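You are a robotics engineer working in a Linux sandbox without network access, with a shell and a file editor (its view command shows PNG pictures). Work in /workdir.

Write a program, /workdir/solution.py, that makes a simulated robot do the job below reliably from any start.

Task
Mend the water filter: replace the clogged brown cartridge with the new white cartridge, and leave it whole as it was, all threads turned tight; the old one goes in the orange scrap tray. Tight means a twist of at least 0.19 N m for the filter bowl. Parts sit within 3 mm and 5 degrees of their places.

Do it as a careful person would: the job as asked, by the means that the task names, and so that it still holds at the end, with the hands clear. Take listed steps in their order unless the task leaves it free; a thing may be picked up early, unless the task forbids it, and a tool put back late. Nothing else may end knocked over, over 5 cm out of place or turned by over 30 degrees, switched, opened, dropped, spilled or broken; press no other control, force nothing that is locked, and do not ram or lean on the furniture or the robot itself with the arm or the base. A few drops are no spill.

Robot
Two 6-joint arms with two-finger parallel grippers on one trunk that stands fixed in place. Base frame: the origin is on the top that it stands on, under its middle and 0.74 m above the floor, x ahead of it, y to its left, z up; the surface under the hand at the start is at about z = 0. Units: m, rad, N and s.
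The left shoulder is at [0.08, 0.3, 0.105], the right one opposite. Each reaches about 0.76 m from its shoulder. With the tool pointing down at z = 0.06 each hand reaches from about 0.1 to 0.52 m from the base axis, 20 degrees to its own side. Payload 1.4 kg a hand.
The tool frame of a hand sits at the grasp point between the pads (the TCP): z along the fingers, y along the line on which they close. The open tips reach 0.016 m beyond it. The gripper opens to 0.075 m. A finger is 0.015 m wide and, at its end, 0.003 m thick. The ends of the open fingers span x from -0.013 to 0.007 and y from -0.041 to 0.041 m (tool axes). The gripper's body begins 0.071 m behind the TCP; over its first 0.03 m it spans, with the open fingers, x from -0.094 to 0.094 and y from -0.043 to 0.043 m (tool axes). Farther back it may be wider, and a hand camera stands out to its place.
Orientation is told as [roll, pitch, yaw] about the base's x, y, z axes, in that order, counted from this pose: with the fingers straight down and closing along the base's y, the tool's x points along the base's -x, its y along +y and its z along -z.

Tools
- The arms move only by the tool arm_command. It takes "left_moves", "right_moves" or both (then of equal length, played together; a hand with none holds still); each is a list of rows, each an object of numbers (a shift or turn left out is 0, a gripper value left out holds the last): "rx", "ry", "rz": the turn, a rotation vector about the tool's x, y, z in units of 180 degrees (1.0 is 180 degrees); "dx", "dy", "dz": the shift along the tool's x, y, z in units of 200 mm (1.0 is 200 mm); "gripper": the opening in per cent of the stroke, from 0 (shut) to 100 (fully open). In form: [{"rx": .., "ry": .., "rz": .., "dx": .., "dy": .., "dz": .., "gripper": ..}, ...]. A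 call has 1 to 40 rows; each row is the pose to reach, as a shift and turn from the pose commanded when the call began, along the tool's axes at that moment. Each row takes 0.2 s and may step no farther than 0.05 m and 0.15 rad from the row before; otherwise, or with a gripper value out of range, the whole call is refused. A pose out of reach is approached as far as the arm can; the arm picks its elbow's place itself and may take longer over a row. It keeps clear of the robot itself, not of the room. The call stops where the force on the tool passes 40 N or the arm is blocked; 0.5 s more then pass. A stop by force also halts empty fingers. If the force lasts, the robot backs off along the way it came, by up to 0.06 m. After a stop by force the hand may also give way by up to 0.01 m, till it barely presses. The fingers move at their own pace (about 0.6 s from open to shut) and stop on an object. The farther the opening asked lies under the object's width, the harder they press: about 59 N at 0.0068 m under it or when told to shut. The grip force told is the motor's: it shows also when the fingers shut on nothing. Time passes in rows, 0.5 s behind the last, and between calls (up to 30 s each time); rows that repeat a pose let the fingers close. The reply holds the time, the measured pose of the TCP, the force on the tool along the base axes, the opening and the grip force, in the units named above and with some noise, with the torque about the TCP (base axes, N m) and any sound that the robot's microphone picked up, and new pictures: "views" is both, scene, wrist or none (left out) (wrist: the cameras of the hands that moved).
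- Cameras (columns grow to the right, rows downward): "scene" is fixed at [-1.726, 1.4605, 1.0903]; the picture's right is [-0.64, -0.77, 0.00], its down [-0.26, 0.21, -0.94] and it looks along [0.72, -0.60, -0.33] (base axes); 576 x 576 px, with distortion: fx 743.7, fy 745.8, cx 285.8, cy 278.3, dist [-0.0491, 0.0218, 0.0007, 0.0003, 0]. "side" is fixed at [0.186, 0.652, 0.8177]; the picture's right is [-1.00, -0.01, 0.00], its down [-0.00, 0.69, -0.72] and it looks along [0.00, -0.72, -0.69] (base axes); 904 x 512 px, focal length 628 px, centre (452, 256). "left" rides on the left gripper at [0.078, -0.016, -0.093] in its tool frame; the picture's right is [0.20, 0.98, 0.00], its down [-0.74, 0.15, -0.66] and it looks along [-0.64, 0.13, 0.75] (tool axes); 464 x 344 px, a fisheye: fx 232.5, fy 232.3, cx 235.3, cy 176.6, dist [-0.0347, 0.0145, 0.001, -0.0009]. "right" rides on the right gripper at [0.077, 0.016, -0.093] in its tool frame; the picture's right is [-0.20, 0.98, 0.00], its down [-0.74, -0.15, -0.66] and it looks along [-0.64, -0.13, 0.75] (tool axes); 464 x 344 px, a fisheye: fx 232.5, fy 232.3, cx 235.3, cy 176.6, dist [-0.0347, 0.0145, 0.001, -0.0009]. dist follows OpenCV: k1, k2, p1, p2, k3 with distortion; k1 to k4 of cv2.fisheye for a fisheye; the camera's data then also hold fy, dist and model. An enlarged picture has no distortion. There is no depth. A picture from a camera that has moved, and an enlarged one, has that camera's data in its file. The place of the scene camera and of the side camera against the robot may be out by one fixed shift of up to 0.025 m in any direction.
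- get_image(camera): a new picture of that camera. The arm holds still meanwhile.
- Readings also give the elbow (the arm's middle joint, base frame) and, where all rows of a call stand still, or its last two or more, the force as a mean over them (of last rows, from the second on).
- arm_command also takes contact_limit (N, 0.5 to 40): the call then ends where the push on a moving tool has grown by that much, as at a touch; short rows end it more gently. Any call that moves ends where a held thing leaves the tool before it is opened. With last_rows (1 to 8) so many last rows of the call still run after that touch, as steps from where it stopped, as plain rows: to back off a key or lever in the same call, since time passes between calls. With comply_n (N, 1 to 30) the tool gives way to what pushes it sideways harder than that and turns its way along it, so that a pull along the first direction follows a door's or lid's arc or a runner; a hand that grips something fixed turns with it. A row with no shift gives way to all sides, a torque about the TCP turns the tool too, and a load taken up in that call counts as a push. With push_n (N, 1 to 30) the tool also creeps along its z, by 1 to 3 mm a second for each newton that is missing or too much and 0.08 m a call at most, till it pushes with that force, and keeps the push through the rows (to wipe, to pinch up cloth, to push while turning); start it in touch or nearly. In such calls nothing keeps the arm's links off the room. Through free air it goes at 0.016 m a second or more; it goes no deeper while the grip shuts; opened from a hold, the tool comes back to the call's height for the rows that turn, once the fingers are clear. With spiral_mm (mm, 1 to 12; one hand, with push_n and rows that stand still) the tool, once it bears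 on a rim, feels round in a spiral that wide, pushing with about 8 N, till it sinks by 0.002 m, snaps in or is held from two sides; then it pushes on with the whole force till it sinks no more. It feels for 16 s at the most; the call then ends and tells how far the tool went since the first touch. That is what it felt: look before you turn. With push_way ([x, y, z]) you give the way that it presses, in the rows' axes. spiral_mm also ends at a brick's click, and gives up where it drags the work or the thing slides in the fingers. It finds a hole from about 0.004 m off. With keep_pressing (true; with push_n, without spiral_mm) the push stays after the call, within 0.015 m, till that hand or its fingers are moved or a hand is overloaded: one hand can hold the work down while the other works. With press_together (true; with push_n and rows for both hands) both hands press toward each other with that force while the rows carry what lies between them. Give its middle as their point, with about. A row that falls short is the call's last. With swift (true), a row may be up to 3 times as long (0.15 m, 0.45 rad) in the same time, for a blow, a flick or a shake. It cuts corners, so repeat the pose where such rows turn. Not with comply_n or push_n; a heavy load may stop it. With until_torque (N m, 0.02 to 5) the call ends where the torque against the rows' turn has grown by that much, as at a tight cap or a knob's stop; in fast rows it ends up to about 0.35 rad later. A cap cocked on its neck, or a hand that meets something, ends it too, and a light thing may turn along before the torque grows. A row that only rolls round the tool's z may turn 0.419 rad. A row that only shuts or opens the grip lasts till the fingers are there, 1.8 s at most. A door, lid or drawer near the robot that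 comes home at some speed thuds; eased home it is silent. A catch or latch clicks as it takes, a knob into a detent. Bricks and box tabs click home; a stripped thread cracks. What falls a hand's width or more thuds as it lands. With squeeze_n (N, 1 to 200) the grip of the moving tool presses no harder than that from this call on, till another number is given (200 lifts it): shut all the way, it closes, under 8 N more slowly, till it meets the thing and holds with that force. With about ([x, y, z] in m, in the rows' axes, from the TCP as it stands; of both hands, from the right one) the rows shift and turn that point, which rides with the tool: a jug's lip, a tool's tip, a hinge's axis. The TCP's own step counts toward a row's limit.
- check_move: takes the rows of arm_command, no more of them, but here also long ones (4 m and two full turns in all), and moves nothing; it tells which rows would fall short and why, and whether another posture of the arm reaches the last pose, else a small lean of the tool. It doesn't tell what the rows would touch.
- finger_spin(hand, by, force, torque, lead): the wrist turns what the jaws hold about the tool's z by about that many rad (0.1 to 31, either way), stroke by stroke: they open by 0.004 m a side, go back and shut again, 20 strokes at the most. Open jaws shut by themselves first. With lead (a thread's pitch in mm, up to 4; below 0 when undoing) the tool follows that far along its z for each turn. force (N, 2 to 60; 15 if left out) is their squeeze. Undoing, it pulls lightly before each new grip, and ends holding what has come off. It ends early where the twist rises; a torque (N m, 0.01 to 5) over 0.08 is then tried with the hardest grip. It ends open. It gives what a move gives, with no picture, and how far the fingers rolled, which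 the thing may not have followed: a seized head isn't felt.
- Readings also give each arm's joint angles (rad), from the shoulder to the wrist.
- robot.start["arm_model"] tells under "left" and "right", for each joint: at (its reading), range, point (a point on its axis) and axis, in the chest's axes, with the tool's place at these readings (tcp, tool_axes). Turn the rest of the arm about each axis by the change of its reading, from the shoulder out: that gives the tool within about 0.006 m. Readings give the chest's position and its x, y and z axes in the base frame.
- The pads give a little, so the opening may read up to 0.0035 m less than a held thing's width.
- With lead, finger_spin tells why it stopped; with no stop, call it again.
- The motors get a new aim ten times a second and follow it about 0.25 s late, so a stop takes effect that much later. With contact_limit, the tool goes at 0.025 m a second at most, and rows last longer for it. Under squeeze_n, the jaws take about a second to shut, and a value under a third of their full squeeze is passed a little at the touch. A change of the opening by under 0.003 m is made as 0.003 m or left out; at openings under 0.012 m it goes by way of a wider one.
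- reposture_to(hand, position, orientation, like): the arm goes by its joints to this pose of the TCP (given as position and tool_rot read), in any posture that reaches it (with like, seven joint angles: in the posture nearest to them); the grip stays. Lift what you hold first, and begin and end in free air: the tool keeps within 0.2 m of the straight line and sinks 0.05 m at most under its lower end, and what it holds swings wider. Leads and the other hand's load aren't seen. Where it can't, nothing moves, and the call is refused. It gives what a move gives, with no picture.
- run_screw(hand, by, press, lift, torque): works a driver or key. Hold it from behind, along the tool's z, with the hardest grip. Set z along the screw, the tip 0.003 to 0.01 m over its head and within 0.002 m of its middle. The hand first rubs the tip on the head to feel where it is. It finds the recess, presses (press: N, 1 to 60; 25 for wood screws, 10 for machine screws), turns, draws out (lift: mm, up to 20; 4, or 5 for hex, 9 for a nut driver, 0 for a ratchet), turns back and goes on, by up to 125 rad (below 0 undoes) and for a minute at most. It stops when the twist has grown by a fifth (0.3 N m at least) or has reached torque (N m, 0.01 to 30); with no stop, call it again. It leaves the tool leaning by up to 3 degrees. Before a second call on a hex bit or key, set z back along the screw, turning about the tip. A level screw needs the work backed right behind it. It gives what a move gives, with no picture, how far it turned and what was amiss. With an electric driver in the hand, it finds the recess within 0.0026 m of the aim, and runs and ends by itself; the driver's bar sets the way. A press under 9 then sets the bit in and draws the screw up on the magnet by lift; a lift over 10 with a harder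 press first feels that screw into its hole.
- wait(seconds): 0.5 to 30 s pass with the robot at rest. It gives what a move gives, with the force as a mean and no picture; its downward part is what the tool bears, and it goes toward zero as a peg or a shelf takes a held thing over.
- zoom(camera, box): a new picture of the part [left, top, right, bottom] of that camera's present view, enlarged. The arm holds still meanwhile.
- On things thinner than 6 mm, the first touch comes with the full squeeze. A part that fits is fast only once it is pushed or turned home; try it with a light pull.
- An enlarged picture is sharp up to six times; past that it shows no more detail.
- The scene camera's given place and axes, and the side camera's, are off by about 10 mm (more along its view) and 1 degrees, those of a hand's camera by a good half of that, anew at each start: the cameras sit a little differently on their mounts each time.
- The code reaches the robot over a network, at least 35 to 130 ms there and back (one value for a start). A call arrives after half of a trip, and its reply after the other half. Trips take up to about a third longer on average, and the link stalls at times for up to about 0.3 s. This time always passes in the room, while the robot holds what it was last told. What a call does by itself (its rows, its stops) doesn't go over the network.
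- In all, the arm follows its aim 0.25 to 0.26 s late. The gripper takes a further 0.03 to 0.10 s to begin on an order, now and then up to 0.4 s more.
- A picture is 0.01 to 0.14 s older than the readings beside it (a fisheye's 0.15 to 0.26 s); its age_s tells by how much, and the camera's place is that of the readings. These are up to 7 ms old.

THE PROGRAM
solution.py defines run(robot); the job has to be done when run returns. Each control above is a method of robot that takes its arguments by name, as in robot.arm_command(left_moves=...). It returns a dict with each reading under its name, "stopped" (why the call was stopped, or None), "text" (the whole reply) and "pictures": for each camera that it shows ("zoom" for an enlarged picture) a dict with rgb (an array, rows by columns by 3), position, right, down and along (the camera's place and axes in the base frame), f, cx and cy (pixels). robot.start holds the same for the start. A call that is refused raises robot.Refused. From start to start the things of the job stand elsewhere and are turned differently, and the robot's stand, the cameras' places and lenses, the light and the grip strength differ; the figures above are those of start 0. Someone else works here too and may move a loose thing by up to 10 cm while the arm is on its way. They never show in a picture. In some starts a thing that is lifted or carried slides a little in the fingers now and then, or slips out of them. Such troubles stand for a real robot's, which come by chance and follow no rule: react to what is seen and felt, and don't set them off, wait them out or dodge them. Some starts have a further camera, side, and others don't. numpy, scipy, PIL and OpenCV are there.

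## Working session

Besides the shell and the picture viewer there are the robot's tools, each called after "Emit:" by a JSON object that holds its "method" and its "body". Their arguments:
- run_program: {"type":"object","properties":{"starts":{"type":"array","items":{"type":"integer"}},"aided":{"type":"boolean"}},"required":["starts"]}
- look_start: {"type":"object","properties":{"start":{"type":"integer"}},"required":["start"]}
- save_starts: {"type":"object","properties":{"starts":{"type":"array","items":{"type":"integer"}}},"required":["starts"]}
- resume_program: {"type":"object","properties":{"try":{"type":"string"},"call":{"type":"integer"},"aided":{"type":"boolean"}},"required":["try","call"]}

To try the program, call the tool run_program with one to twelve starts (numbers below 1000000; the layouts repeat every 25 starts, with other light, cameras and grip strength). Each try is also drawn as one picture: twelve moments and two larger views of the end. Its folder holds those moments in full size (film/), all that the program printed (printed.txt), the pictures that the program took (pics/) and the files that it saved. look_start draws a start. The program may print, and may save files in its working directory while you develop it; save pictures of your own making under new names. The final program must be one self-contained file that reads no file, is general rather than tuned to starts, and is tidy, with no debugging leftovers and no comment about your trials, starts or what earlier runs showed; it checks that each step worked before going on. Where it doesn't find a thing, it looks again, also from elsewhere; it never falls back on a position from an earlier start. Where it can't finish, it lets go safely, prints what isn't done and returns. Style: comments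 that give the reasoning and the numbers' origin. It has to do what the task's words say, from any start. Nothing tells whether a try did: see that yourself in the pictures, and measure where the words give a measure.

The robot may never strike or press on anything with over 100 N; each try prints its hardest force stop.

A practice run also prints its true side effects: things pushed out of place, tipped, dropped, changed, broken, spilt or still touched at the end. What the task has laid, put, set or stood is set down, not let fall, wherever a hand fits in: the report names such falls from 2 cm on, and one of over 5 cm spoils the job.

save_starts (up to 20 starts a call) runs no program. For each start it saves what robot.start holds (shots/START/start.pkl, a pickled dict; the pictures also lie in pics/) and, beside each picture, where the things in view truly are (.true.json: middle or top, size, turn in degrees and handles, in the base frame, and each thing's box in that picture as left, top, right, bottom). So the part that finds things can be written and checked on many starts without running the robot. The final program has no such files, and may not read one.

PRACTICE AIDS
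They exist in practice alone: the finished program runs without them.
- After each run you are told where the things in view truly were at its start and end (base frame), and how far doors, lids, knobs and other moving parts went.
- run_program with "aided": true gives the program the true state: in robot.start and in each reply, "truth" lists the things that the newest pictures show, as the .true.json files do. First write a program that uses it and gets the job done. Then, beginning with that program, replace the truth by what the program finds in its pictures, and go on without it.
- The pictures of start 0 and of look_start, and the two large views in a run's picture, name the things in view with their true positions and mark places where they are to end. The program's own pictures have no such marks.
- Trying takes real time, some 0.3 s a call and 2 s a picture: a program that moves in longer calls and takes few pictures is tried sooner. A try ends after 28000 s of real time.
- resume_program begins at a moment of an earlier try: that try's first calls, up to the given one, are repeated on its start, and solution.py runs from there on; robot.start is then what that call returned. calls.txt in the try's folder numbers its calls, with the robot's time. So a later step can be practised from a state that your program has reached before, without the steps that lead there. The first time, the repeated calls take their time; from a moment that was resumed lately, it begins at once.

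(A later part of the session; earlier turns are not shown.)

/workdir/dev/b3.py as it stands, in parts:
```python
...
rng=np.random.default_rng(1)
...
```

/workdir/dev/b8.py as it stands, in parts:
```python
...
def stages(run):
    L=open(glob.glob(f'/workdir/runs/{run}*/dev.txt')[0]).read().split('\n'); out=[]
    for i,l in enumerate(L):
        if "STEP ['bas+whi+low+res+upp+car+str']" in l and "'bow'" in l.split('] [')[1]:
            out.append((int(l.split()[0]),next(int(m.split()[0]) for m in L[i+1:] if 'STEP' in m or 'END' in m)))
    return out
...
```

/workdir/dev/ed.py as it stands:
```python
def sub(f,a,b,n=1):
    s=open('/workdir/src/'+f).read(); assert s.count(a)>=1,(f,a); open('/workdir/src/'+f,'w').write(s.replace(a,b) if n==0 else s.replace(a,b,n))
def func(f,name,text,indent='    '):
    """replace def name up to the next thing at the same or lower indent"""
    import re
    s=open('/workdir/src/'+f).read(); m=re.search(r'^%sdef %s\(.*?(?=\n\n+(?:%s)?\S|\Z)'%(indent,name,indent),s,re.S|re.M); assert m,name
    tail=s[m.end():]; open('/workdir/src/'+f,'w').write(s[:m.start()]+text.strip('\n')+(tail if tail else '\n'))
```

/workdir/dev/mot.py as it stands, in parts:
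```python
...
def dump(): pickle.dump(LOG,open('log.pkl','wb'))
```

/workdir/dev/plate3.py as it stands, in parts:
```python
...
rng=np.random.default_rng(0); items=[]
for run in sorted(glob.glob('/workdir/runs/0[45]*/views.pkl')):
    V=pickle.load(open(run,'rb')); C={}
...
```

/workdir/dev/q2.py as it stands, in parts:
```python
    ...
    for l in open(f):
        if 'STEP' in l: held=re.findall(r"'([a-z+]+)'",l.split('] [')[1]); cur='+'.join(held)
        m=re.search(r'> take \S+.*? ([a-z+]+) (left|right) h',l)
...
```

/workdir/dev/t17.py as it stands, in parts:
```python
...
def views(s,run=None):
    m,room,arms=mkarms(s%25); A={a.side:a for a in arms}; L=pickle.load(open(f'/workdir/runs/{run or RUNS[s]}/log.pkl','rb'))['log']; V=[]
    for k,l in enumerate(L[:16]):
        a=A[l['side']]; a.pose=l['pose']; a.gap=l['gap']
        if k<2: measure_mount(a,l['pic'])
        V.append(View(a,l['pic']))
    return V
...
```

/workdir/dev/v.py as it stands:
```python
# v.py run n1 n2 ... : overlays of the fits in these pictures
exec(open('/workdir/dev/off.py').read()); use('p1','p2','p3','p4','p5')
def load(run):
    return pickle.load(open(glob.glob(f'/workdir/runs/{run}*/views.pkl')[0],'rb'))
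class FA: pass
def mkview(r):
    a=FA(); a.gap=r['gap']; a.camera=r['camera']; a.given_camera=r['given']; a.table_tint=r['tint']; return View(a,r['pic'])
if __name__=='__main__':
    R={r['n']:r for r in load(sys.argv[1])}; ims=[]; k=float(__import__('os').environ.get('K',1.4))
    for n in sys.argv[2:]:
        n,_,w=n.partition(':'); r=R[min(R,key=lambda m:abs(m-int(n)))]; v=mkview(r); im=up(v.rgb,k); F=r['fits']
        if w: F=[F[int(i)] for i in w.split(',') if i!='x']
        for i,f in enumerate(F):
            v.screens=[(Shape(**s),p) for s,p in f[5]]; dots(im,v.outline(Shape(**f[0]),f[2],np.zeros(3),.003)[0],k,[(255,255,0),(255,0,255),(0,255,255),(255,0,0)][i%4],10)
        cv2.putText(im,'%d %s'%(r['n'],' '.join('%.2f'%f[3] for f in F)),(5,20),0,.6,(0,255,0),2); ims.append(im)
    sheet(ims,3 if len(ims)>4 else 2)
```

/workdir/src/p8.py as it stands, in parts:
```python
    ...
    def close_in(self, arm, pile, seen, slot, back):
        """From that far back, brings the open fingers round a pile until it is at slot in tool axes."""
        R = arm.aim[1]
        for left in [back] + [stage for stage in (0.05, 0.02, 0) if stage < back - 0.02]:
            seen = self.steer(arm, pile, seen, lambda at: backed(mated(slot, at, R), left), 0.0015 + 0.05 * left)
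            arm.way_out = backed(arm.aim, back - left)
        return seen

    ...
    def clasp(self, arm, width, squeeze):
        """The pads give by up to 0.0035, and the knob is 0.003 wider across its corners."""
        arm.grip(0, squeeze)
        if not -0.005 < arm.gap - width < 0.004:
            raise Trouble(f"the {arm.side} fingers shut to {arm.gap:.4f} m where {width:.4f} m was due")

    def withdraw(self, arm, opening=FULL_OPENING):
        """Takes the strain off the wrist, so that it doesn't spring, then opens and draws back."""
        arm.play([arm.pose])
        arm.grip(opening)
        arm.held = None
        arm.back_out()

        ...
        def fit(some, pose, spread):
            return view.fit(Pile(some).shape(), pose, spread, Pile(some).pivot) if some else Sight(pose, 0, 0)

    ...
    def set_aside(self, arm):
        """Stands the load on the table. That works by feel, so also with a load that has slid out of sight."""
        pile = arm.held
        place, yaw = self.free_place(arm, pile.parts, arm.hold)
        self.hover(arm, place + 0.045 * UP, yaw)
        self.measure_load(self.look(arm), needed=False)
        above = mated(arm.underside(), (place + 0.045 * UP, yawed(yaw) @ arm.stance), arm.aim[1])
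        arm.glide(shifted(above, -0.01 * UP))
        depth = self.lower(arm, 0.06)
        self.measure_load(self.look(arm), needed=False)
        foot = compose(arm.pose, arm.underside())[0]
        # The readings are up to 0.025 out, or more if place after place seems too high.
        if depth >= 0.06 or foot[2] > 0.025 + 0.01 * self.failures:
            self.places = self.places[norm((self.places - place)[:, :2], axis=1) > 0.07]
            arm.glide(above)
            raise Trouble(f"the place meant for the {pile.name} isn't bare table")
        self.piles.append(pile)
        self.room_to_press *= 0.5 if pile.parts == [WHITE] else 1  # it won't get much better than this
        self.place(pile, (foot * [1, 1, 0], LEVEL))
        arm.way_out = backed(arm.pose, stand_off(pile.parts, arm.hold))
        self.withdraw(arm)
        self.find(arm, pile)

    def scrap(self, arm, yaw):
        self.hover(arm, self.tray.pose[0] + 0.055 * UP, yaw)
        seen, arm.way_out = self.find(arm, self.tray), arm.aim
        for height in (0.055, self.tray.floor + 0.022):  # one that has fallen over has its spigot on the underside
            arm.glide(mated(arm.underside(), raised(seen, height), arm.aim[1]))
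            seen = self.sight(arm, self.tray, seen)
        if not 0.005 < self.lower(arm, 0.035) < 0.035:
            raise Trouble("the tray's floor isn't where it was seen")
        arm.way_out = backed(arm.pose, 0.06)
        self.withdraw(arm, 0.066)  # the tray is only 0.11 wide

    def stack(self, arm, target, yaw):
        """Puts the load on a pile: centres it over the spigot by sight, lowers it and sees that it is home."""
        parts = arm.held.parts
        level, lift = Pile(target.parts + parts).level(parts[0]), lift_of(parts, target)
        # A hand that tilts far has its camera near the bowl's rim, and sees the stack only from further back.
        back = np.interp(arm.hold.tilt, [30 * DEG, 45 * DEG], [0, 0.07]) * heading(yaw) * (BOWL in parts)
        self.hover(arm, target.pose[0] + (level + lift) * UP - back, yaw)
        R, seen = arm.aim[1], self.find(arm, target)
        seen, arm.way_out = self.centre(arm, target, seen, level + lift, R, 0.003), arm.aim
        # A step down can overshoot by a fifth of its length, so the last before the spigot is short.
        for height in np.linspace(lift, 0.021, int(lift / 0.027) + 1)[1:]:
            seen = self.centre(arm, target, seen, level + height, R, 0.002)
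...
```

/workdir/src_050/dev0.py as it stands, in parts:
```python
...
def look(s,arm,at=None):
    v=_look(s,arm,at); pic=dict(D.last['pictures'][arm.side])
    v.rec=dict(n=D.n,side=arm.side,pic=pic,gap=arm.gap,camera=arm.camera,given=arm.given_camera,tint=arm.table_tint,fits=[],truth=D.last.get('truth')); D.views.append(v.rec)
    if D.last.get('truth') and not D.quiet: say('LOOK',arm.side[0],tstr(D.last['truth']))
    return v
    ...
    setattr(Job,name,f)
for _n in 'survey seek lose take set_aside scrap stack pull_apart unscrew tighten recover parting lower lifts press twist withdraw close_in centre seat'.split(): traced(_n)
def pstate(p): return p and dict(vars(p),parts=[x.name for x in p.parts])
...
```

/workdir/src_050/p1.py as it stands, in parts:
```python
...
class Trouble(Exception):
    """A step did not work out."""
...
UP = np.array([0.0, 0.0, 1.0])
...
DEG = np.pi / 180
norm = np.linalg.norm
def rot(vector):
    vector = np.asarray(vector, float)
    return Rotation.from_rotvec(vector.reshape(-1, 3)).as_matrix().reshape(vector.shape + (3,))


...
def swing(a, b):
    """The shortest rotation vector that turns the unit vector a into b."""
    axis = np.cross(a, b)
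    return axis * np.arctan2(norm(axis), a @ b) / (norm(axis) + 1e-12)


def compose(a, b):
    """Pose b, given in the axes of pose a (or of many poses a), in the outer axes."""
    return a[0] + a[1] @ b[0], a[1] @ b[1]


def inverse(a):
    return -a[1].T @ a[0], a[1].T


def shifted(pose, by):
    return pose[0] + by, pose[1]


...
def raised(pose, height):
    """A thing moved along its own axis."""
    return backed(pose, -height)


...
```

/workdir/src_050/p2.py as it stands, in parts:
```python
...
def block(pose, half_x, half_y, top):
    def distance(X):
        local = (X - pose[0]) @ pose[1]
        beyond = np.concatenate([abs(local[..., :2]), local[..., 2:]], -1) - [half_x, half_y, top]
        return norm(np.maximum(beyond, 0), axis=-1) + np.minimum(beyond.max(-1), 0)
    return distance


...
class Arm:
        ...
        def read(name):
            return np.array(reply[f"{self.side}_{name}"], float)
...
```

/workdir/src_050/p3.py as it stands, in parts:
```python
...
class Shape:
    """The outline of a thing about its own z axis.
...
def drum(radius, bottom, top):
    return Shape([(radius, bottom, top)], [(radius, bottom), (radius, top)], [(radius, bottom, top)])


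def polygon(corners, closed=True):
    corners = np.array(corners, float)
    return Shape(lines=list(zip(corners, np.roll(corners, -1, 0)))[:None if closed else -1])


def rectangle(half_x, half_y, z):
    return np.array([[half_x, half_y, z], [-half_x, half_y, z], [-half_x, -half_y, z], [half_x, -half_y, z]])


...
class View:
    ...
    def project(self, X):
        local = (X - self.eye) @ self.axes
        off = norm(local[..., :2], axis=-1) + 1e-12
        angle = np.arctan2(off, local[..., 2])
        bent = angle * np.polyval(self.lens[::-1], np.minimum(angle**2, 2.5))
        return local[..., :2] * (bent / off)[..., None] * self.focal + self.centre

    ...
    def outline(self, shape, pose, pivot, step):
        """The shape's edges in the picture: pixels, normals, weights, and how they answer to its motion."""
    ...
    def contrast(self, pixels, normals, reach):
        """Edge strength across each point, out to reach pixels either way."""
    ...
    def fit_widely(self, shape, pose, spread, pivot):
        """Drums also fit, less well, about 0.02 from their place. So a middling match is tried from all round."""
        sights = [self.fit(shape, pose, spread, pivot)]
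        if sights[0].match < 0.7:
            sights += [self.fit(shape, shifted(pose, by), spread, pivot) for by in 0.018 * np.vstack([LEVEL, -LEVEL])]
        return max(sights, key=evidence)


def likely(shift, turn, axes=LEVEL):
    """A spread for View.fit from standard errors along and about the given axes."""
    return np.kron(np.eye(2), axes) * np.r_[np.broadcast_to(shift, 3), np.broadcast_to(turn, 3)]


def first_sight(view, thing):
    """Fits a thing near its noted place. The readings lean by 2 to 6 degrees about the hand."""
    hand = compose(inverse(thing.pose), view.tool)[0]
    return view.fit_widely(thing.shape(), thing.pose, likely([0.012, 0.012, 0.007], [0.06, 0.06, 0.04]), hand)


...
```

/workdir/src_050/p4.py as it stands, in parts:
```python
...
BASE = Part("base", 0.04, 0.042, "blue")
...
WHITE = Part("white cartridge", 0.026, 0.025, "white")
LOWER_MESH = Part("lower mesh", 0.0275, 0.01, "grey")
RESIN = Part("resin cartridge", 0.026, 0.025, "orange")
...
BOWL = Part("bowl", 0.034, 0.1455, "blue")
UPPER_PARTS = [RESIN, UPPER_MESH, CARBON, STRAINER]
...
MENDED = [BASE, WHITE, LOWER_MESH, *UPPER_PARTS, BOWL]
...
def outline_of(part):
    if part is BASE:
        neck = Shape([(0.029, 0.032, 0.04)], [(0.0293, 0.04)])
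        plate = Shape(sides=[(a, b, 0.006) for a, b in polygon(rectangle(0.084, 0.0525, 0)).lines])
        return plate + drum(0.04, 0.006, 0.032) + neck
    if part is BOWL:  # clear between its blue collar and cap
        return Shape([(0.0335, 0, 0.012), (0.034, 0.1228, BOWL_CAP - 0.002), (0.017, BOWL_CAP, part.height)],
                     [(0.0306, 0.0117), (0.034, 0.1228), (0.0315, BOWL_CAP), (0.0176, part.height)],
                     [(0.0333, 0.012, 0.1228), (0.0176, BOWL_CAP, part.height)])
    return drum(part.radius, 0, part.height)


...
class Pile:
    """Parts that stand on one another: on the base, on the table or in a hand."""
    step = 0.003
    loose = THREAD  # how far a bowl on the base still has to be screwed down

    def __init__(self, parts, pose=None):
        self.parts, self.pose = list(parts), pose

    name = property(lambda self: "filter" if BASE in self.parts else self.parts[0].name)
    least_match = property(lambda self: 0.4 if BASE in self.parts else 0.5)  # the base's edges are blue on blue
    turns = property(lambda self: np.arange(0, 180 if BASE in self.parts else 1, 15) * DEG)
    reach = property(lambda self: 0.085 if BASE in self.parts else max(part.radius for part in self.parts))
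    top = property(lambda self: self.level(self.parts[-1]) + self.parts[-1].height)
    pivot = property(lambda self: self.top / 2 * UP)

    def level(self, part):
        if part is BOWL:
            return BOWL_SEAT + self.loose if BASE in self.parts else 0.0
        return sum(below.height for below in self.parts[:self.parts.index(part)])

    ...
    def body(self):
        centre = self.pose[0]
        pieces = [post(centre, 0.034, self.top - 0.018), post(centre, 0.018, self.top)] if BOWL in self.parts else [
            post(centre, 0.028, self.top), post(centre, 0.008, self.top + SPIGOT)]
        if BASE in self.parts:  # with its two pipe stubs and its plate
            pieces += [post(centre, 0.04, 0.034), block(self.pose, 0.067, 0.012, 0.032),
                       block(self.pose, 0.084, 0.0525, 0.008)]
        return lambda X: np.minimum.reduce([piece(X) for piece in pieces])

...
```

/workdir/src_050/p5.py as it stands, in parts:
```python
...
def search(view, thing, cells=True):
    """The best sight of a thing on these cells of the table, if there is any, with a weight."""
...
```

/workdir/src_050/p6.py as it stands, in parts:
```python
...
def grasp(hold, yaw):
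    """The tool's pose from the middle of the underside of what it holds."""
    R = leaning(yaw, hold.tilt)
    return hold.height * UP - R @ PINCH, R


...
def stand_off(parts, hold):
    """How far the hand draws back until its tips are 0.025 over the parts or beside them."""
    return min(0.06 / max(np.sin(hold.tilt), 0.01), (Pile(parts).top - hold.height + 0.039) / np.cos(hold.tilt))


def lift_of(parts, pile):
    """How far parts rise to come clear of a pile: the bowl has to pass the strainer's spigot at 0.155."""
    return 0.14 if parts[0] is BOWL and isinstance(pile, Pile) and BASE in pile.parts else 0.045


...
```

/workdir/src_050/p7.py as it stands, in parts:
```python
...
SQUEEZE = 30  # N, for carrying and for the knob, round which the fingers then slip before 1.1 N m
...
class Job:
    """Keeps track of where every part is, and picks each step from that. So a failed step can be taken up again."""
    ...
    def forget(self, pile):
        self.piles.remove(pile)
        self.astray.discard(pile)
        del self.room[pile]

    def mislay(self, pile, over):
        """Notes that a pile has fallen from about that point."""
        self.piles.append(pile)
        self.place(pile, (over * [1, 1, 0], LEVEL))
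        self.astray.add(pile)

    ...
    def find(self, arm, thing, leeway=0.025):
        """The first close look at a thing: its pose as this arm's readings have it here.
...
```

```bash
cd /workdir; cat > /tmp/e.py <<'E'
exec(open('dev/ed.py').read())
sub('p4.py','''        neck = Shape([(0.029, 0.032, 0.04)], [(0.0293, 0.04)])
        plate = Shape(sides=[(a, b, 0.006) for a, b in polygon(rectangle(0.084, 0.0525, 0)).lines])
        return plate + drum(0.04, 0.006, 0.032) + neck''','''        neck = Shape([(0.029, 0.0315, 0.0397)], [(0.0292, 0.0397)])
        plate = Shape(sides=[(a, b, 0.0052) for a, b in polygon(rectangle(0.0847, 0.0546, 0)).lines])
        return plate + drum(0.0398, 0.0064, 0.0315) + neck''')
sub('p4.py','block(self.pose, 0.084, 0.0525, 0.008)','block(self.pose, 0.085, 0.055, 0.008)')
E
python3 /tmp/e.py
cat > dev/plate5.py <<'E'
import sys
exec(open('/workdir/dev/v.py').read().split("if __name__")[0])
items=pickle.load(open('/tmp/base_items.pkl','rb')); half=int(sys.argv[1]); rng=np.random.default_rng(half); out=[]
for r,f,run in items[half::2]:
    v=mkview(r); v.screens=[(Shape(**s),p) for s,p in f[5]]; S=f[0]
    rest=Shape(drums=S['drums'][2:],rings=S['rings'][3:],walls=S['walls'][1:],tubes=S['tubes']); piv=max(d[2] for d in S['drums'])/2*UP
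    row=[len(S['rings'])]; starts=[(f[2][0]+rng.normal(size=3)*.002,rot(rng.normal(size=3)*.008)@f[2][1]) for _ in range(5)]
    for shape in (Shape(**S),outline_of(BASE)+rest):
        F=[v.fit(shape,s,likely(.003,.012),piv) for s in starts]; X=np.array([s.pose[0]+s.pose[1]@(2*piv) for s in F]); b=int(np.argmax([s.match for s in F]))
        row+=[F[b].match,min(s.match for s in F),norm(X-X[b],axis=1).max()*1000]
    out.append(row)
pickle.dump(out,open(f'/tmp/p5_{half}.pkl','wb'))
E
time (python3 dev/plate5.py 0 & python3 dev/plate5.py 1; wait)
python3 - <<'E'
import pickle,numpy as np
np.set_printoptions(precision=2,suppress=True,linewidth=200)
o=np.array(pickle.load(open('/tmp/p5_0.pkl','rb'))+pickle.load(open('/tmp/p5_1.pkl','rb')))
for k in np.unique(o[:,0]):
    m=o[o[:,0]==k]
    for n,c in (('old',1),('new',4)): print(k,n,'best',np.percentile(m[:,c],[0,10,50]),'worst',np.percentile(m[:,c+1],[0,10,50]),'spread mm',np.percentile(m[:,c+2],[50,90,97,100]))
E
```

```text
4.0 old best [0.61 0.65 0.71] worst [0.59 0.61 0.68] spread mm [0.23 0.75 1.8  6.12]
4.0 new best [0.76 0.82 0.87] worst [0.62 0.78 0.85] spread mm [0.18 0.48 0.74 2.73]
7.0 old best [0.64 0.66 0.74] worst [0.59 0.62 0.71] spread mm [0.39 0.76 1.06 1.38]
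7.0 new best [0.65 0.67 0.76] worst [0.58 0.63 0.72] spread mm [0.35 0.72 1.31 2.32]
8.0 old best [0.61 0.68 0.72] worst [0.56 0.64 0.7 ] spread mm [0.36 0.78 1.27 1.53]
8.0 new best [0.61 0.75 0.83] worst [0.5  0.69 0.79] spread mm [0.21 0.51 0.9  2.64]
16.0 old best [0.59 0.66 0.72] worst [0.3  0.62 0.69] spread mm [0.52 1.52 2.9  7.5 ]
16.0 new best [0.59 0.69 0.75] worst [0.3  0.63 0.71] spread mm [0.52 1.31 2.95 7.5 ]
real	4m26.291s
user	8m39.685s
sys	0m3.852s
```

```bash
cd /workdir; cat > dev/edges.py <<'E'
# per edge of each shape: share that matches, and the best (dr,dz) shift
import sys
exec(open('/workdir/dev/v.py').read().split("if __name__")[0])
import collections
rng=np.random.default_rng(0); A=collections.defaultdict(list)
for run in sorted(glob.glob('/workdir/runs/050*/views.pkl')):
    V=pickle.load(open(run,'rb')); C=collections.defaultdict(list)
    for r in V:
        for f in r['fits']:
            S=f[0]
            if f[3]>0.62 and S['rings'] and not S['sides']: C[(len(S['rings']),round(S['rings'][0][0],4),round(max(z for _,z in S['rings']),4))].append((r,f))
    for key,c in C.items():
        for i in rng.choice(len(c),min(len(c),10),replace=False):
            r,f=c[i]; v=mkview(r); v.screens=[(Shape(**s),p) for s,p in f[5]]; S=f[0]
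            for kind in ('rings','walls'):
                for e in S[kind]:
                    try: px,nr,w,sl=v.outline(Shape(drums=S['drums'],tubes=S['tubes'],**{kind:[e]}),f[2],np.zeros(3),.0015)
                    except Exception as x: continue
                    if len(px)<2: continue
                    reach=4; E=v.contrast(px,nr,reach); steps=np.arange(-reach,reach+1); each=np.arange(len(px))
                    k=np.argmax(E*np.exp(-.5*(steps/reach)**2),1).clip(1,2*reach-1); b,pk,a=(E[each,k+d] for d in(-1,0,1))
                    found=(pk>=np.maximum(b,a))*w*pk**2/(pk**2+.03**2); off=steps[k]+(.5*(b-a)/np.minimum(b-2*pk+a,-1e-6)).clip(-1,1)
                    c0=v.project(f[2][0]+f[2][1]@(np.mean(e[1:])*UP)); sg=np.sign(((px-c0)*nr).sum(1))
                    A[key,kind,tuple(np.round(np.array(e)*1000,1).tolist())].append(np.c_[w,found,off*sg,off*sg/norm(sl[:,:3],axis=1)*1000,pk])
for k in sorted(A):
    a=np.vstack(A[k]); n=len(A[k]); o=np.argsort(a[:,3]); cw=np.cumsum(a[o,1]); q=[a[o,3][np.searchsorted(cw,cw[-1]*x)] for x in(.25,.5,.75)]
    print(k,'n',n,'len %.0f'%(a[:,0].sum()*1.5/n),'match %.2f'%((a[:,1]*(abs(a[:,2])<1.2)).sum()/a[:,0].sum()),'out mm %.2f %.2f %.2f'%tuple(q),'pk %.2f'%np.median(a[:,4]))
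E
time python3 dev/edges.py
```

```text
((3, 0.026, 0.032), 'rings', (26.0, 0.0)) n 91 len 96 match 0.87 out mm -0.08 0.01 0.13 pk 0.30
((3, 0.026, 0.032), 'rings', (26.0, 25.0)) n 91 len 67 match 0.59 out mm -0.69 -0.18 0.07 pk 0.28
((3, 0.026, 0.032), 'walls', (26.0, 0.0, 25.0)) n 91 len 9 match 0.66 out mm 0.10 0.38 0.57 pk 0.22
((3, 0.0265, 0.032), 'rings', (4.0, 32.0)) n 80 len 26 match 0.86 out mm -0.63 -0.24 0.04 pk 0.61
((3, 0.0265, 0.032), 'rings', (26.5, 0.0)) n 117 len 70 match 0.77 out mm -0.30 -0.03 0.10 pk 0.22
((3, 0.0265, 0.032), 'rings', (26.5, 25.0)) n 117 len 111 match 0.91 out mm -0.10 -0.00 0.11 pk 0.27
((3, 0.0265, 0.032), 'walls', (8.0, 25.0, 30.0)) n 81 len 8 match 0.56 out mm -1.57 -0.14 0.04 pk 0.16
((3, 0.0265, 0.032), 'walls', (26.5, 0.0, 25.0)) n 117 len 26 match 0.87 out mm -0.19 -0.02 0.10 pk 0.29
((3, 0.0275, 0.017), 'rings', (4.0, 17.0)) n 104 len 27 match 0.93 out mm -0.16 0.07 0.38 pk 0.53
((3, 0.0275, 0.017), 'rings', (27.5, 0.0)) n 120 len 80 match 0.77 out mm -0.14 -0.03 0.08 pk 0.17
((3, 0.0275, 0.017), 'rings', (27.5, 10.0)) n 120 len 108 match 0.78 out mm -0.08 0.00 0.18 pk 0.19
((3, 0.0275, 0.017), 'walls', (8.0, 10.0, 15.0)) n 104 len 9 match 0.27 out mm -1.61 -0.69 -0.02 pk 0.14
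((3, 0.0275, 0.017), 'walls', (27.5, 0.0, 10.0)) n 119 len 6 match 0.80 out mm -0.19 -0.03 0.11 pk 0.19
((5, 0.026, 0.042), 'rings', (4.0, 42.0)) n 98 len 27 match 0.95 out mm -0.08 0.04 0.16 pk 0.53
((5, 0.026, 0.042), 'rings', (26.0, 0.0)) n 120 len 86 match 0.88 out mm -0.11 0.02 0.16 pk 0.33
((5, 0.026, 0.042), 'rings', (26.0, 25.0)) n 22 len 74 match 0.40 out mm -0.28 0.83 1.17 pk 0.34
((5, 0.026, 0.042), 'rings', (27.5, 25.0)) n 120 len 71 match 0.78 out mm -0.24 -0.10 0.02 pk 0.29
((5, 0.026, 0.042), 'rings', (27.5, 35.0)) n 120 len 114 match 0.79 out mm -0.09 0.04 0.24 pk 0.20
((5, 0.026, 0.042), 'walls', (8.0, 35.0, 40.0)) n 98 len 9 match 0.37 out mm -1.48 -0.41 0.01 pk 0.14
((5, 0.026, 0.042), 'walls', (26.0, 0.0, 25.0)) n 120 len 21 match 0.76 out mm -0.08 0.12 0.42 pk 0.29
((5, 0.026, 0.042), 'walls', (27.5, 25.0, 35.0)) n 113 len 8 match 0.71 out mm -0.31 -0.03 0.19 pk 0.23
((5, 0.0306, 0.1455), 'rings', (17.6, 145.5)) n 26 len 31 match 0.81 out mm -0.51 -0.16 0.01 pk 0.50
((5, 0.0306, 0.1455), 'rings', (31.5, 127.5)) n 82 len 43 match 0.56 out mm -0.78 -0.10 0.09 pk 0.37
((5, 0.0306, 0.1455), 'rings', (33.5, 0.0)) n 120 len 81 match 0.82 out mm -0.23 -0.03 0.15 pk 0.40
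((5, 0.0306, 0.1455), 'rings', (34.0, 122.8)) n 120 len 111 match 0.86 out mm -0.06 -0.00 0.06 pk 0.27
((5, 0.0306, 0.1455), 'walls', (17.6, 127.5, 145.5)) n 57 len 18 match 0.78 out mm -0.48 -0.20 -0.03 pk 0.58
((5, 0.0306, 0.1455), 'walls', (33.3, 12.0, 122.8)) n 120 len 100 match 0.75 out mm -0.09 0.10 0.26 pk 0.20
((5, 0.0306, 0.1455), 'walls', (33.5, 0.0, 12.0)) n 120 len 22 match 0.76 out mm -0.27 -0.04 0.13 pk 0.31
((9, 0.026, 0.0775), 'rings', (4.0, 77.5)) n 118 len 17 match 0.76 out mm -0.44 -0.01 0.25 pk 0.96
((9, 0.026, 0.0775), 'rings', (26.0, 0.0)) n 120 len 61 match 0.75 out mm -0.12 0.05 0.14 pk 0.25
((9, 0.026, 0.0775), 'rings', (26.0, 35.0)) n 120 len 43 match 0.79 out mm 0.08 0.32 0.53 pk 0.51
((9, 0.026, 0.0775), 'rings', (26.0, 60.0)) n 61 len 35 match 0.88 out mm -0.06 0.08 0.21 pk 0.27
((9, 0.026, 0.0775), 'rings', (27.5, 25.0)) n 120 len 45 match 0.88 out mm -0.18 -0.10 -0.01 pk 0.30
((9, 0.026, 0.0775), 'rings', (27.5, 35.0)) n 120 len 45 match 0.83 out mm -0.37 -0.20 -0.03 pk 0.50
((9, 0.026, 0.0775), 'rings', (27.5, 60.0)) n 120 len 43 match 0.85 out mm -0.08 0.05 0.18 pk 0.32
((9, 0.026, 0.0775), 'rings', (27.5, 70.5)) n 120 len 59 match 0.83 out mm -0.12 0.00 0.11 pk 0.49
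((9, 0.026, 0.0775), 'walls', (8.0, 70.5, 75.5)) n 94 len 10 match 0.72 out mm -0.54 -0.32 -0.09 pk 0.75
((9, 0.026, 0.0775), 'walls', (26.0, 0.0, 25.0)) n 120 len 20 match 0.55 out mm -1.02 -0.25 0.01 pk 0.21
((9, 0.026, 0.0775), 'walls', (26.0, 35.0, 60.0)) n 34 len 42 match 0.85 out mm -0.21 -0.05 0.11 pk 0.54
((9, 0.026, 0.0775), 'walls', (27.5, 25.0, 35.0)) n 34 len 18 match 0.72 out mm -0.71 -0.41 -0.15 pk 0.36
((9, 0.026, 0.0775), 'walls', (27.5, 60.0, 70.5)) n 34 len 19 match 0.87 out mm -0.43 -0.20 -0.08 pk 0.48
real	0m9.263s
user	0m8.635s
sys	0m0.750s
```

```bash
cd /workdir; cat src/p6.py; sed -n 1,111p src/p5.py | grep -n "def levelled" -A14; cat > dev/post.py <<'E'
import sys,re
exec(open('/workdir/dev/v.py').read().split("if __name__")[0])
for run in sorted(glob.glob('/workdir/runs/0[45]*/views.pkl')):
    R={r['n']:r for r in pickle.load(open(run,'rb'))}; L=open(run.replace('views.pkl','dev.txt')).read().split('\n'); tgt=None; steps=[]
    for l in L:
        if ' STEP ' in l:
            if tgt: steps.append((int(l.split()[0]),tgt,l))
            tgt=None; cur=l
        if '> stack' in l and 'filter' in l: tgt=re.findall(r"'([a-z+]+)'",cur.split('] [')[1])[0]
        if 'TROUBLE' in l: tgt=None
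    for n,tgt,l in steps:
        parts={'whi+low':[WHITE,LOWER_MESH],'res+upp+car+str':UPPER_PARTS,'bow':[BOWL]}.get(tgt)
        if not parts or n not in R: continue
        r=R[n]; v=mkview(r); f=r['fits'][0]; v.screens=[(Shape(**s),p) for s,p in f[5]]
        pile=Pile(MENDED[:MENDED.index(parts[-1])+1],f[1]); s=first_sight(v,pile); ld=Pile(parts); at=raised(s.pose,pile.level(parts[0]))
        own=v.fit_widely(ld.shape(),at,likely(0.005,0.1),ld.pivot); d=compose(inverse(at),own.pose)
        print(run.split('/')[-2],n,tgt[:3],'whole %.2f (old %.2f) own %.2f L%.2f'%(s.match,max(f[3] for f in r['fits']),own.match,own.length),'foot',(d[0]*1000).round(1),'top',((d[0]+d[1][:,2]*ld.top-ld.top*UP)*1000).round(1),'tilt %.1f'%(np.arccos(d[1][2,2])/DEG),flush=True)
E
python3 dev/post.py | sort -k3,3
```

```text
# ---------------------------------------------------------------- planning

# A hold: how high over the underside of what is lifted the fingers pinch it, and how far they tilt.
Hold = namedtuple("Hold", "height tilt")
PINCH = np.array([0.0015, 0, 0.01])  # the point between the pads that goes on a part's axis, 0.007 from the tips
AMPLE, ENOUGH = 0.035, 0.01  # clearances
# The soft wrist bears a hard pull or push only if that goes through its pitch axis,
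# which lies 0.24 behind the tips and 0.044 aside.
STRAIGHT = 10 * DEG
PRESS = Hold(0.008, STRAIGHT)  # the hold on the mesh, with the tips just off the cartridge under it
FROM_BELOW = Hold(0.021, STRAIGHT)  # the hold on the brown cartridge, counted from its spigot's tip
UPSIDE_DOWN = (BROWN.height + SPIGOT) * UP, np.diag([1.0, -1.0, -1.0])
HANDS = "the two hands"  # where the brown cartridge and its mesh go to be parted


def grasp(hold, yaw):
    """The tool's pose from the middle of the underside of what it holds."""
    R = leaning(yaw, hold.tilt)
    return hold.height * UP - R @ PINCH, R


def holds(parts):
    """Ways to take these parts, the best first. A tilt lets the camera see under them."""
    if parts[0] is BOWL:  # as low as it goes with the cap and the knob 0.011 from the palm
        ways = (0.075, 30), (0.07, 37), (0.065, 45), (0.058, 52), (0.047, 60)
        return [Hold(height, tilt * DEG) for height, tilt in ways]
    if parts[-1] is LOWER_MESH:
        height, tilts = Pile(parts).level(LOWER_MESH) + PRESS.height, (10, 25, 36)
    elif len(parts) > 1:  # the pads bear on the wider mesh over the lowest cartridge
        height, tilts = Pile(parts).level(RESIN if RESIN in parts else parts[0]) + 0.016, (30, 15, 42, 0)
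    else:
        height, tilts = 0.012, (25, 10, 0, 36, -15)
    return [Hold(height, tilt * DEG) for tilt in tilts]


def stand_off(parts, hold):
    """How far the hand draws back until its tips are 0.025 over the parts or beside them."""
    return min(0.06 / max(np.sin(hold.tilt), 0.01), (Pile(parts).top - hold.height + 0.039) / np.cos(hold.tilt))


def lift_of(parts, pile):
    """How far parts rise to come clear of a pile: the bowl has to pass the strainer's spigot at 0.155."""
    return 0.14 if parts[0] is BOWL and isinstance(pile, Pile) and BASE in pile.parts else 0.045


def openings(arm, target, bottom, hold, back, lift):
    """The yaws round a place, 9 degrees apart, and how clear the hand is at each as it comes, lifts and goes."""
    turns = np.arange(-126, 127, 9) * DEG
    p, R = grasp(hold, arm.azimuth(bottom) + turns)
    p = bottom + np.stack([p, backed((p, R), back / 2)[0], backed((p, R), back)[0], p + lift / 2 * UP, p + lift * UP])
    R = np.broadcast_to(R, p.shape + (3,))
    clear = np.minimum(arm.clearance(p, R, target, FULL_OPENING).min(0), AMPLE) - 0.002 * abs(turns)
    for failed in arm.failed:  # what went wrong is tried again only if nothing else is left
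        unlike = norm((arm.joints((p, R)) - failed) * LEVER, axis=-1).min(0)
        clear -= (0.002 + 0.9 * np.maximum(clear - 1.3 * ENOUGH, 0)) * np.exp(-(unlike / 0.07)**2)
    return arm.azimuth(bottom) + turns, clear


def access(arm, target, bottom, parts, hold):
    """The clearance and the yaw with which an arm can best take or leave parts whose underside is at bottom."""
    yaws, clear = openings(arm, target, bottom, hold, stand_off(parts, hold), lift_of(parts, target))
    return clear.max(), yaws[clear.argmax()]


def seat_on(target, parts):
    """Where the underside of parts comes to lie on a pile or in the tray."""
    height = target.floor if isinstance(target, Tray) else Pile(target.parts + parts).level(parts[0])
    return target.pose[0] + height * UP


def ratchet(arms, pile):
    """The arm, hold and yaws for the widest clear strokes on the knob, in whole flats of 45 degrees."""
    choices = []
    for arm, tilt in itertools.product(arms, (36, 42, 30, 48, 55)):
        hold = Hold(BOWL_CAP + 0.012, tilt * DEG)
        yaws, clear = openings(arm, pile, pile.pose[0] + (BOWL_SEAT + 0.003) * UP, hold, 0.06, 0.015)
        for flats in (1, 2, 3):
            for first in range(len(yaws) - 5 * flats):
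                least = clear[first:first + 5 * flats + 1].min()
                choices.append((least + 0.012 * flats * (least > 2 * ENOUGH), arm, hold, yaws[first], flats * 45 * DEG))
    score, *choice = max(choices, key=lambda c: c[0])
    if score < 0:
        raise Trouble("neither hand can turn the knob")
    return choice


def meeting(arm):
    """The place and the yaw at which an arm best holds its load level for the other to pull at it."""
    xs, ys, zs, turns = np.arange(0.12, 0.3, 0.04), (0, -0.05, 0.05), (0.25, 0.3, 0.35), (0, -20, 20)
    grid = np.array(list(itertools.product(xs, ys, zs, turns)))
    yaws = bearing(arm.other.foot - arm.foot) + grid[:, 3] * DEG
    clear = AMPLE * 2
    for hand, yaw in ((arm, yaws), (arm.other, yaws + np.pi)):
        for back in (0.02, 0.07, 0.12):
            pose = grid[:, :3] - back * heading(yaw), leaning(yaw, 90 * DEG + STRAIGHT)
            clear = np.minimum(clear, hand.clearance(*pose, HANDS, FULL_OPENING))
    k = np.argmax(clear - 0.02 * norm(grid[:, :3] - [0.18, 0, 0.28], axis=1) - 1e-4 * abs(grid[:, 3]))
    return grid[k, :3], yaws[k]
75:def levelled(view, pose):
76-    """Where a thing stands, given that it is upright: its seeming lean is the camera's own."""
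77-    level = rot(swing(pose[1][:, 2], UP))
78-    return (view.eye + level @ (pose[0] - view.eye)) * [1, 1, 0], level @ pose[1]
79-
80-
81-def search(view, thing, cells=True):
82-    """The best sight of a thing on these cells of the table, if there is any, with a weight."""
83-    score = np.where(cells, scan(view, thing.pattern(), thing.turns), -1)
84-    found, shape = [], thing.shape()
85-    for colour_fit, pose in peaks(score, thing.turns, 2):
86-        if colour_fit < 0.35:
87-            break
88-        # The colours fix the thing's place in the picture. A camera that leans or sits
89-        # otherwise than it is read moves it along the line of sight.
047_start225 674 bow whole 0.76 (old 0.75) own 0.74 L0.59 foot [-0.2  0.1 -0. ] top [ 0.1 -0.  -0. ] tilt 0.1
047_start231 530 bow whole 0.67 (old 0.64) own 0.65 L0.57 foot [-0.7 -0.5 -0.2] top [-0.7 -0.2 -0.2] tilt 0.1
050_start237 516 bow whole 0.73 (old 0.72) own 0.72 L0.57 foot [ 0.5 -0.3 -0.1] top [ 0.5 -0.2 -0.1] tilt 0.0
050_start239 644 bow whole 0.80 (old 0.79) own 0.78 L0.59 foot [0.1 0.2 0.1] top [0.5 0.1 0.1] tilt 0.1
050_start240 560 bow whole 0.79 (old 0.74) own 0.78 L0.58 foot [-0.5  0.2 -0.2] top [-1.3  0.4 -0.3] tilt 0.3
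050_start241 709 bow whole 0.75 (old 0.71) own 0.72 L0.58 foot [-0.9 -0.5 -0.3] top [-0.8 -0.3 -0.3] tilt 0.1
050_start242 669 bow whole 0.75 (old 0.69) own 0.78 L0.58 foot [ 0.9  0.4 -0.3] top [ 0.9  0.1 -0.3] tilt 0.1
050_start243 582 bow whole 0.78 (old 0.75) own 0.77 L0.58 foot [-0.6 -0.5 -0.1] top [-0.5 -0.1 -0.1] tilt 0.2
050_start244 658 bow whole 0.74 (old 0.62) own 0.71 L0.59 foot [-0.   0.1  0. ] top [ 0.  -0.1  0. ] tilt 0.1
050_start245 587 bow whole 0.73 (old 0.63) own 0.70 L0.66 foot [-17.   -1.2   3.6] top [-5.8 -0.7  3.2] tilt 4.4
050_start246 671 bow whole 0.72 (old 0.69) own 0.72 L0.54 foot [ 0.1 -0.2 -0.1] top [ 0.8  0.  -0.1] tilt 0.3
050_start247 581 bow whole 0.77 (old 0.71) own 0.76 L0.59 foot [ 0.2 -0.   0. ] top [-0.2  0.   0. ] tilt 0.1
050_start248 501 bow whole 0.70 (old 0.71) own 0.66 L0.54 foot [ 2.3 -0.1  0.1] top [ 2.  -0.4  0.1] tilt 0.2
047_start225 615 res whole 0.77 (old 0.73) own 0.75 L0.63 foot [-0.8  0.8  0. ] top [-0.  -0.3  0. ] tilt 1.1
047_start231 475 res whole 0.69 (old 0.66) own 0.71 L0.63 foot [-1.3 -0.8 -0.5] top [-0.8 -0.2 -0.5] tilt 0.6
050_start237 455 res whole 0.78 (old 0.74) own 0.76 L0.63 foot [-0.1  0.  -0.2] top [ 0.3  0.  -0.2] tilt 0.3
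050_start238 634 res whole 0.44 (old 0.42) own 0.35 L0.62 foot [ -5.5 -22.8  -5.4] top [ -4.4 -24.5  -5.4] tilt 1.7
050_start239 593 res whole 0.80 (old 0.76) own 0.75 L0.63 foot [ 1.2  0.4 -0.6] top [ 0.8  0.2 -0.6] tilt 0.3
050_start240 503 res whole 0.81 (old 0.77) own 0.78 L0.63 foot [-0.6  0.3 -0.4] top [-0.6  0.  -0.4] tilt 0.2
050_start241 650 res whole 0.79 (old 0.74) own 0.77 L0.63 foot [-1.  -0.7 -0.4] top [-0.8 -0.1 -0.4] tilt 0.4
050_start242 610 res whole 0.78 (old 0.73) own 0.74 L0.63 foot [-0.6  0.5  0.3] top [-0.4 -0.3  0.3] tilt 0.7
050_start243 527 res whole 0.75 (old 0.71) own 0.75 L0.63 foot [-1.6 -0.2 -0.4] top [-0.6 -0.1 -0.4] tilt 0.8
050_start244 577 res whole 0.75 (old 0.71) own 0.75 L0.58 foot [-1.8  0.4  0.4] top [-1.5  0.2  0.4] tilt 0.3
050_start245 526 res whole 0.79 (old 0.73) own 0.73 L0.58 foot [ 0.3 -0.5  0.4] top [ 0.9 -0.2  0.4] tilt 0.5
050_start246 600 res whole 0.79 (old 0.76) own 0.85 L0.63 foot [ 0.6 -1.1 -0.4] top [ 0.6 -0.1 -0.4] tilt 0.8
050_start247 522 res whole 0.79 (old 0.71) own 0.73 L0.58 foot [1.2 0.5 0.5] top [ 1.3 -0.2  0.5] tilt 0.5
050_start248 438 res whole 0.70 (old 0.65) own 0.70 L0.63 foot [-0.6 -1.2 -0.2] top [-0.3 -0.4 -0.2] tilt 0.6
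047_start225 578 whi whole 0.86 (old 0.72) own 0.86 L0.38 foot [ 0.5 -0.2 -0. ] top [ 0.1  0.2 -0. ] tilt 0.9
047_start231 438 whi whole 0.69 (old 0.65) own 0.76 L0.36 foot [-0.3 -0.1  0.5] top [-0.3  0.4  0.5] tilt 0.8
049_start225 639 whi whole 0.88 (old 0.71) own 0.82 L0.38 foot [-0.2  0.3 -0.4] top [-0.3  0.6 -0.4] tilt 0.5
050_start237 410 whi whole 0.78 (old 0.73) own 0.81 L0.37 foot [-0.2  0.7  0. ] top [-0.7  0.1  0. ] tilt 1.2
050_start238 543 whi whole 0.56 (old 0.46) own 0.84 L0.38 foot [-7.5  1.3  5. ] top [-15.2   3.5   4.1] tilt 13.1
050_start239 556 whi whole 0.83 (old 0.66) own 0.75 L0.38 foot [ 0.  -0.5  0.2] top [-0.4  0.4  0.1] tilt 1.6
050_start240 460 whi whole 0.80 (old 0.69) own 0.80 L0.38 foot [ 0.4 -0.3 -0.7] top [ 0.3  0.2 -0.7] tilt 0.7
050_start241 613 whi whole 0.85 (old 0.70) own 0.89 L0.38 foot [-0.1 -0.3 -0.2] top [-0.  -0.  -0.2] tilt 0.4
050_start242 569 whi whole 0.80 (old 0.68) own 0.78 L0.38 foot [-0.1 -0.5 -0.3] top [-0.   0.2 -0.3] tilt 1.2
050_start243 480 whi whole 0.83 (old 0.71) own 0.76 L0.38 foot [-0.2 -0.1 -0.5] top [-0.4  0.  -0.5] tilt 0.4
050_start244 536 whi whole 0.86 (old 0.74) own 0.85 L0.37 foot [-0.4 -0.2 -0.7] top [ 0.  -0.3 -0.7] tilt 0.6
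050_start245 491 whi whole 0.81 (old 0.73) own 0.85 L0.38 foot [-0.2  0.1 -0.6] top [-0.1  0.2 -0.6] tilt 0.2
050_start246 540 whi whole 0.77 (old 0.63) own 0.73 L0.38 foot [-0.3  0.2 -0.3] top [-0.5 -0.4 -0.3] tilt 1.1
050_start247 489 whi whole 0.80 (old 0.70) own 0.81 L0.38 foot [-0.1  0.3 -0.3] top [ 0.1  0.7 -0.3] tilt 0.8
050_start248 395 whi whole 0.79 (old 0.68) own 0.78 L0.37 foot [-0.4 -0.3 -0.3] top [-0.5  0.  -0.3] tilt 0.6
```

```bash
cd /workdir; python3 - <<'E'
import glob,re,collections
C=collections.defaultdict(list)
for f in sorted(glob.glob('runs/0[345]*/dev.txt')):
    if int(f[5:8])<35: continue
    top=''
    for l in open(f):
        m=re.match(r'\s*(\d+)\s+[\d.]+\s{2}> (.*)',l)
        if m and not l.split('>')[0].endswith('   '): top=m.group(2)
        if ' STEP ' in l: st=l.split('STEP')[1].strip()
        m=re.search(r'fit ([\d.]+) L([\d.]+).*<- follow',l)
        if m:
            w=top.split(); key=(w[0],'filter' if 'filter' in top or w[0] in('unscrew','tighten') else 'other','bow' if "'bow'" in st.split('] [')[1] or (w[0]=='take' and 'bow' in top) else '')
            C[key].append((float(m.group(1)),f[5:17],l.split()[0]))
import numpy as np
for k,v in sorted(C.items()):
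    a=np.array([x[0] for x in v]); print(k,len(a),np.percentile(a,[0,.3,1,5,50]).round(2),sorted(v)[:7])
E
```

```text
('pull_apart', 'other', '') 531 [0.48 0.49 0.5  0.53 0.63] [(0.48, '042_start214', '439'), (0.48, '042_start214', '446'), (0.49, '036_start150', '470'), (0.49, '042_start214', '441'), (0.49, '042_start217', '403'), (0.5, '036_start150', '466'), (0.5, '042_start210', '306')]
('scrap', 'other', '') 128 [0.6  0.6  0.63 0.72 0.87] [(0.6, '050_start241', '536'), (0.61, '036_start150', '495'), (0.67, '036_start150', '493'), (0.69, '035_start132', '441'), (0.7, '042_start206', '307'), (0.71, '036_start150', '495'), (0.72, '042_start212', '320')]
('stack', 'filter', '') 776 [0.41 0.42 0.44 0.6  0.69] [(0.41, '035_start132', '513'), (0.42, '035_start132', '511'), (0.42, '035_start132', '515'), (0.43, '035_start132', '509'), (0.43, '050_start238', '604'), (0.43, '050_start238', '608'), (0.43, '050_start238', '616')]
('stack', 'filter', 'bow') 869 [0.   0.2  0.28 0.57 0.68] [(0.0, '050_start238', '695'), (0.0, '050_start238', '695'), (0.19, '050_start238', '684'), (0.2, '036_start171', '605'), (0.22, '036_start171', '607'), (0.22, '050_start238', '693'), (0.23, '036_start171', '607')]
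('stack', 'other', '') 375 [0.17 0.19 0.25 0.4  0.83] [(0.17, '042_start201', '477'), (0.19, '042_start201', '404'), (0.2, '042_start201', '389'), (0.24, '042_start201', '472'), (0.25, '042_start201', '394'), (0.26, '042_start201', '542'), (0.27, '042_start201', '374')]
('take', 'filter', '') 843 [0.56 0.57 0.6  0.63 0.68] [(0.56, '035_start78/', '372'), (0.56, '047_start231', '227'), (0.57, '042_start212', '225'), (0.57, '042_start220', '312'), (0.58, '036_start156', '260'), (0.58, '041_start194', '327'), (0.59, '042_start212', '223')]
('take', 'filter', 'bow') 884 [0.46 0.5  0.54 0.58 0.69] [(0.46, '035_start142', '247'), (0.47, '035_start142', '249'), (0.49, '036_start152', '162'), (0.51, '036_start152', '168'), (0.53, '035_start142', '239'), (0.53, '042_start220', '266'), (0.54, '035_start134', '267')]
('take', 'other', '') 1070 [0.5  0.58 0.62 0.67 0.79] [(0.5, '042_start208', '378'), (0.57, '035_start141', '399'), (0.58, '042_start212', '422'), (0.58, '050_start248', '401'), (0.59, '035_start78/', '432'), (0.59, '042_start210', '421'), (0.59, '050_start248', '405')]
('take', 'other', 'bow') 516 [0.32 0.42 0.48 0.62 0.78] [(0.32, '050_start238', '651'), (0.37, '050_start238', '651'), (0.46, '042_start200', '615'), (0.47, '042_start200', '611'), (0.47, '042_start200', '613'), (0.48, '042_start200', '617'), (0.48, '050_start238', '790')]
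('tighten', 'filter', '') 2041 [0.53 0.57 0.59 0.63 0.73] [(0.53, '042_start210', '519'), (0.55, '042_start210', '629'), (0.55, '042_start210', '636'), (0.56, '042_start210', '523'), (0.56, '042_start210', '643'), (0.57, '042_start204', '593'), (0.57, '042_start210', '527')]
('unscrew', 'filter', '') 2097 [0.48 0.54 0.58 0.62 0.72] [(0.48, '042_start218', '49'), (0.51, '042_start218', '51'), (0.52, '042_start218', '55'), (0.52, '042_start218', '57'), (0.54, '035_start144', '47'), (0.54, '042_start218', '53'), (0.54, '042_start218', '95')]
```

```bash
cd /workdir; cat > /tmp/e.py <<'E'
exec(open('dev/ed.py').read())
sub('p4.py',"0.4 if BASE in self.parts else 0.5)  # the base's edges are blue on blue","0.45 if BASE in self.parts else 0.5)  # the base's edges are blue on blue")
sub('p8.py','''        self.withdraw(arm)
        self.find(arm, target)

''','''        self.withdraw(arm)
        if target is self.filter and parts != [BOWL]:
            self.inspect(arm, Pile(parts))
        self.find(arm, target)

    def inspect(self, arm, load):
        """Sees that parts still sit square on the filter once let go. Cocked ones are gripped again as they stand."""
        view = self.look(arm, self.filter)
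        place = raised(first_sight(view, self.filter).pose, self.filter.level(load.parts[0]))
        sight = view.fit_widely(load.shape(), place, likely(0.005, 0.1), load.pivot)
        there = sight.match > load.least_match
        if there and norm(swing(place[1][:, 2], sight.pose[1][:, 2])) < 5 * DEG:
            return
        del self.filter.parts[-len(load.parts):]
        self.place(self.filter, self.filter.pose)
        self.mislay(load, place[0])
        if there:
            seen = self.close_in(arm, load, sight.pose, inverse(grasp(arm.hold, 0)), stand_off(load.parts, arm.hold))
            self.clasp(arm, 2 * load.reach, SQUEEZE)
            load.pose = compose(inverse(arm.pose), self.sight(arm, load, seen))
            self.forget(load)
            arm.held, arm.way_out = load, shifted(arm.pose, lift_of(load.parts, self.filter) * UP)
        raise Trouble(f"the {load.name} didn't stay square on the filter")

''')
E
python3 /tmp/e.py; awk 'length>120' src/p*.py; cat src/x0.py src/x1.py; cat d.sh; grep -n "def swing" -A8 src/p1.py; grep -n "def mated" -A8 src/p1.py
sed -i "s/'survey seek lose take/'inspect survey seek lose take/" src/dev0.py
cat > src/x2.py <<'E'

_work=Job.work
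def work(s):
    arm=s.arms[0]; parts=arm.held.parts; arm.held=None; s.filter.parts+=parts; s.place(s.filter,s.filter.pose); arm.way_out=None
    try: s.inspect(arm,Pile(parts))
    except Trouble as e: print('Trying again',e)
    _work(s)
Job.work=work
STOP_AT=lambda s: RESIN in s.filter.parts
E
echo /workdir/runs/050_start238/state_518.pkl > resume.txt; ./d.sh x2.py; sed -n 540,545p runs/050_start238/calls.txt
```

```text
MAX_FAILURES = 3
MAX_STEPS = 34
MAX_FAILURES = 3
STOP_AT=lambda s: WHITE in s.filter.parts
#!/bin/sh
cd /workdir; ./b.sh p1.py p2.py p3.py p4.py p5.py p6.py p7.py p8.py dev0.py "$@"; python3 -c "import solution"
69:def swing(a, b):
70-    """The shortest rotation vector that turns the unit vector a into b."""
71-    axis = np.cross(a, b)
72-    return axis * np.arctan2(norm(axis), a @ b) / (norm(axis) + 1e-12)
73-
74-
75-def compose(a, b):
76-    """Pose b, given in the axes of pose a (or of many poses a), in the outer axes."""
77-    return a[0] + a[1] @ b[0], a[1] @ b[1]
98:def mated(slot, seat, R):
99-    """The tool's pose, near the orientation R, that puts slot (in tool axes) on seat, axis to axis."""
100-    R = rot(swing(R @ slot[1][:, 2], seat[1][:, 2])) @ R
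101-    return seat[0] - R @ slot[0], R
102-
103-
104-def arc(pose, axis, angle, step):
105-    """Poses that swing about the z of the pose axis."""
106-    turns = rot(np.outer(np.linspace(0, angle, int(abs(angle) / step) + 2), axis[1][:, 2]))
540 667.3 s arm_command
541 668.3 s arm_command
542 670.1 s arm_command
543 670.1 s get_image
544 671.7 s arm_command
545 671.9 s check_move
```

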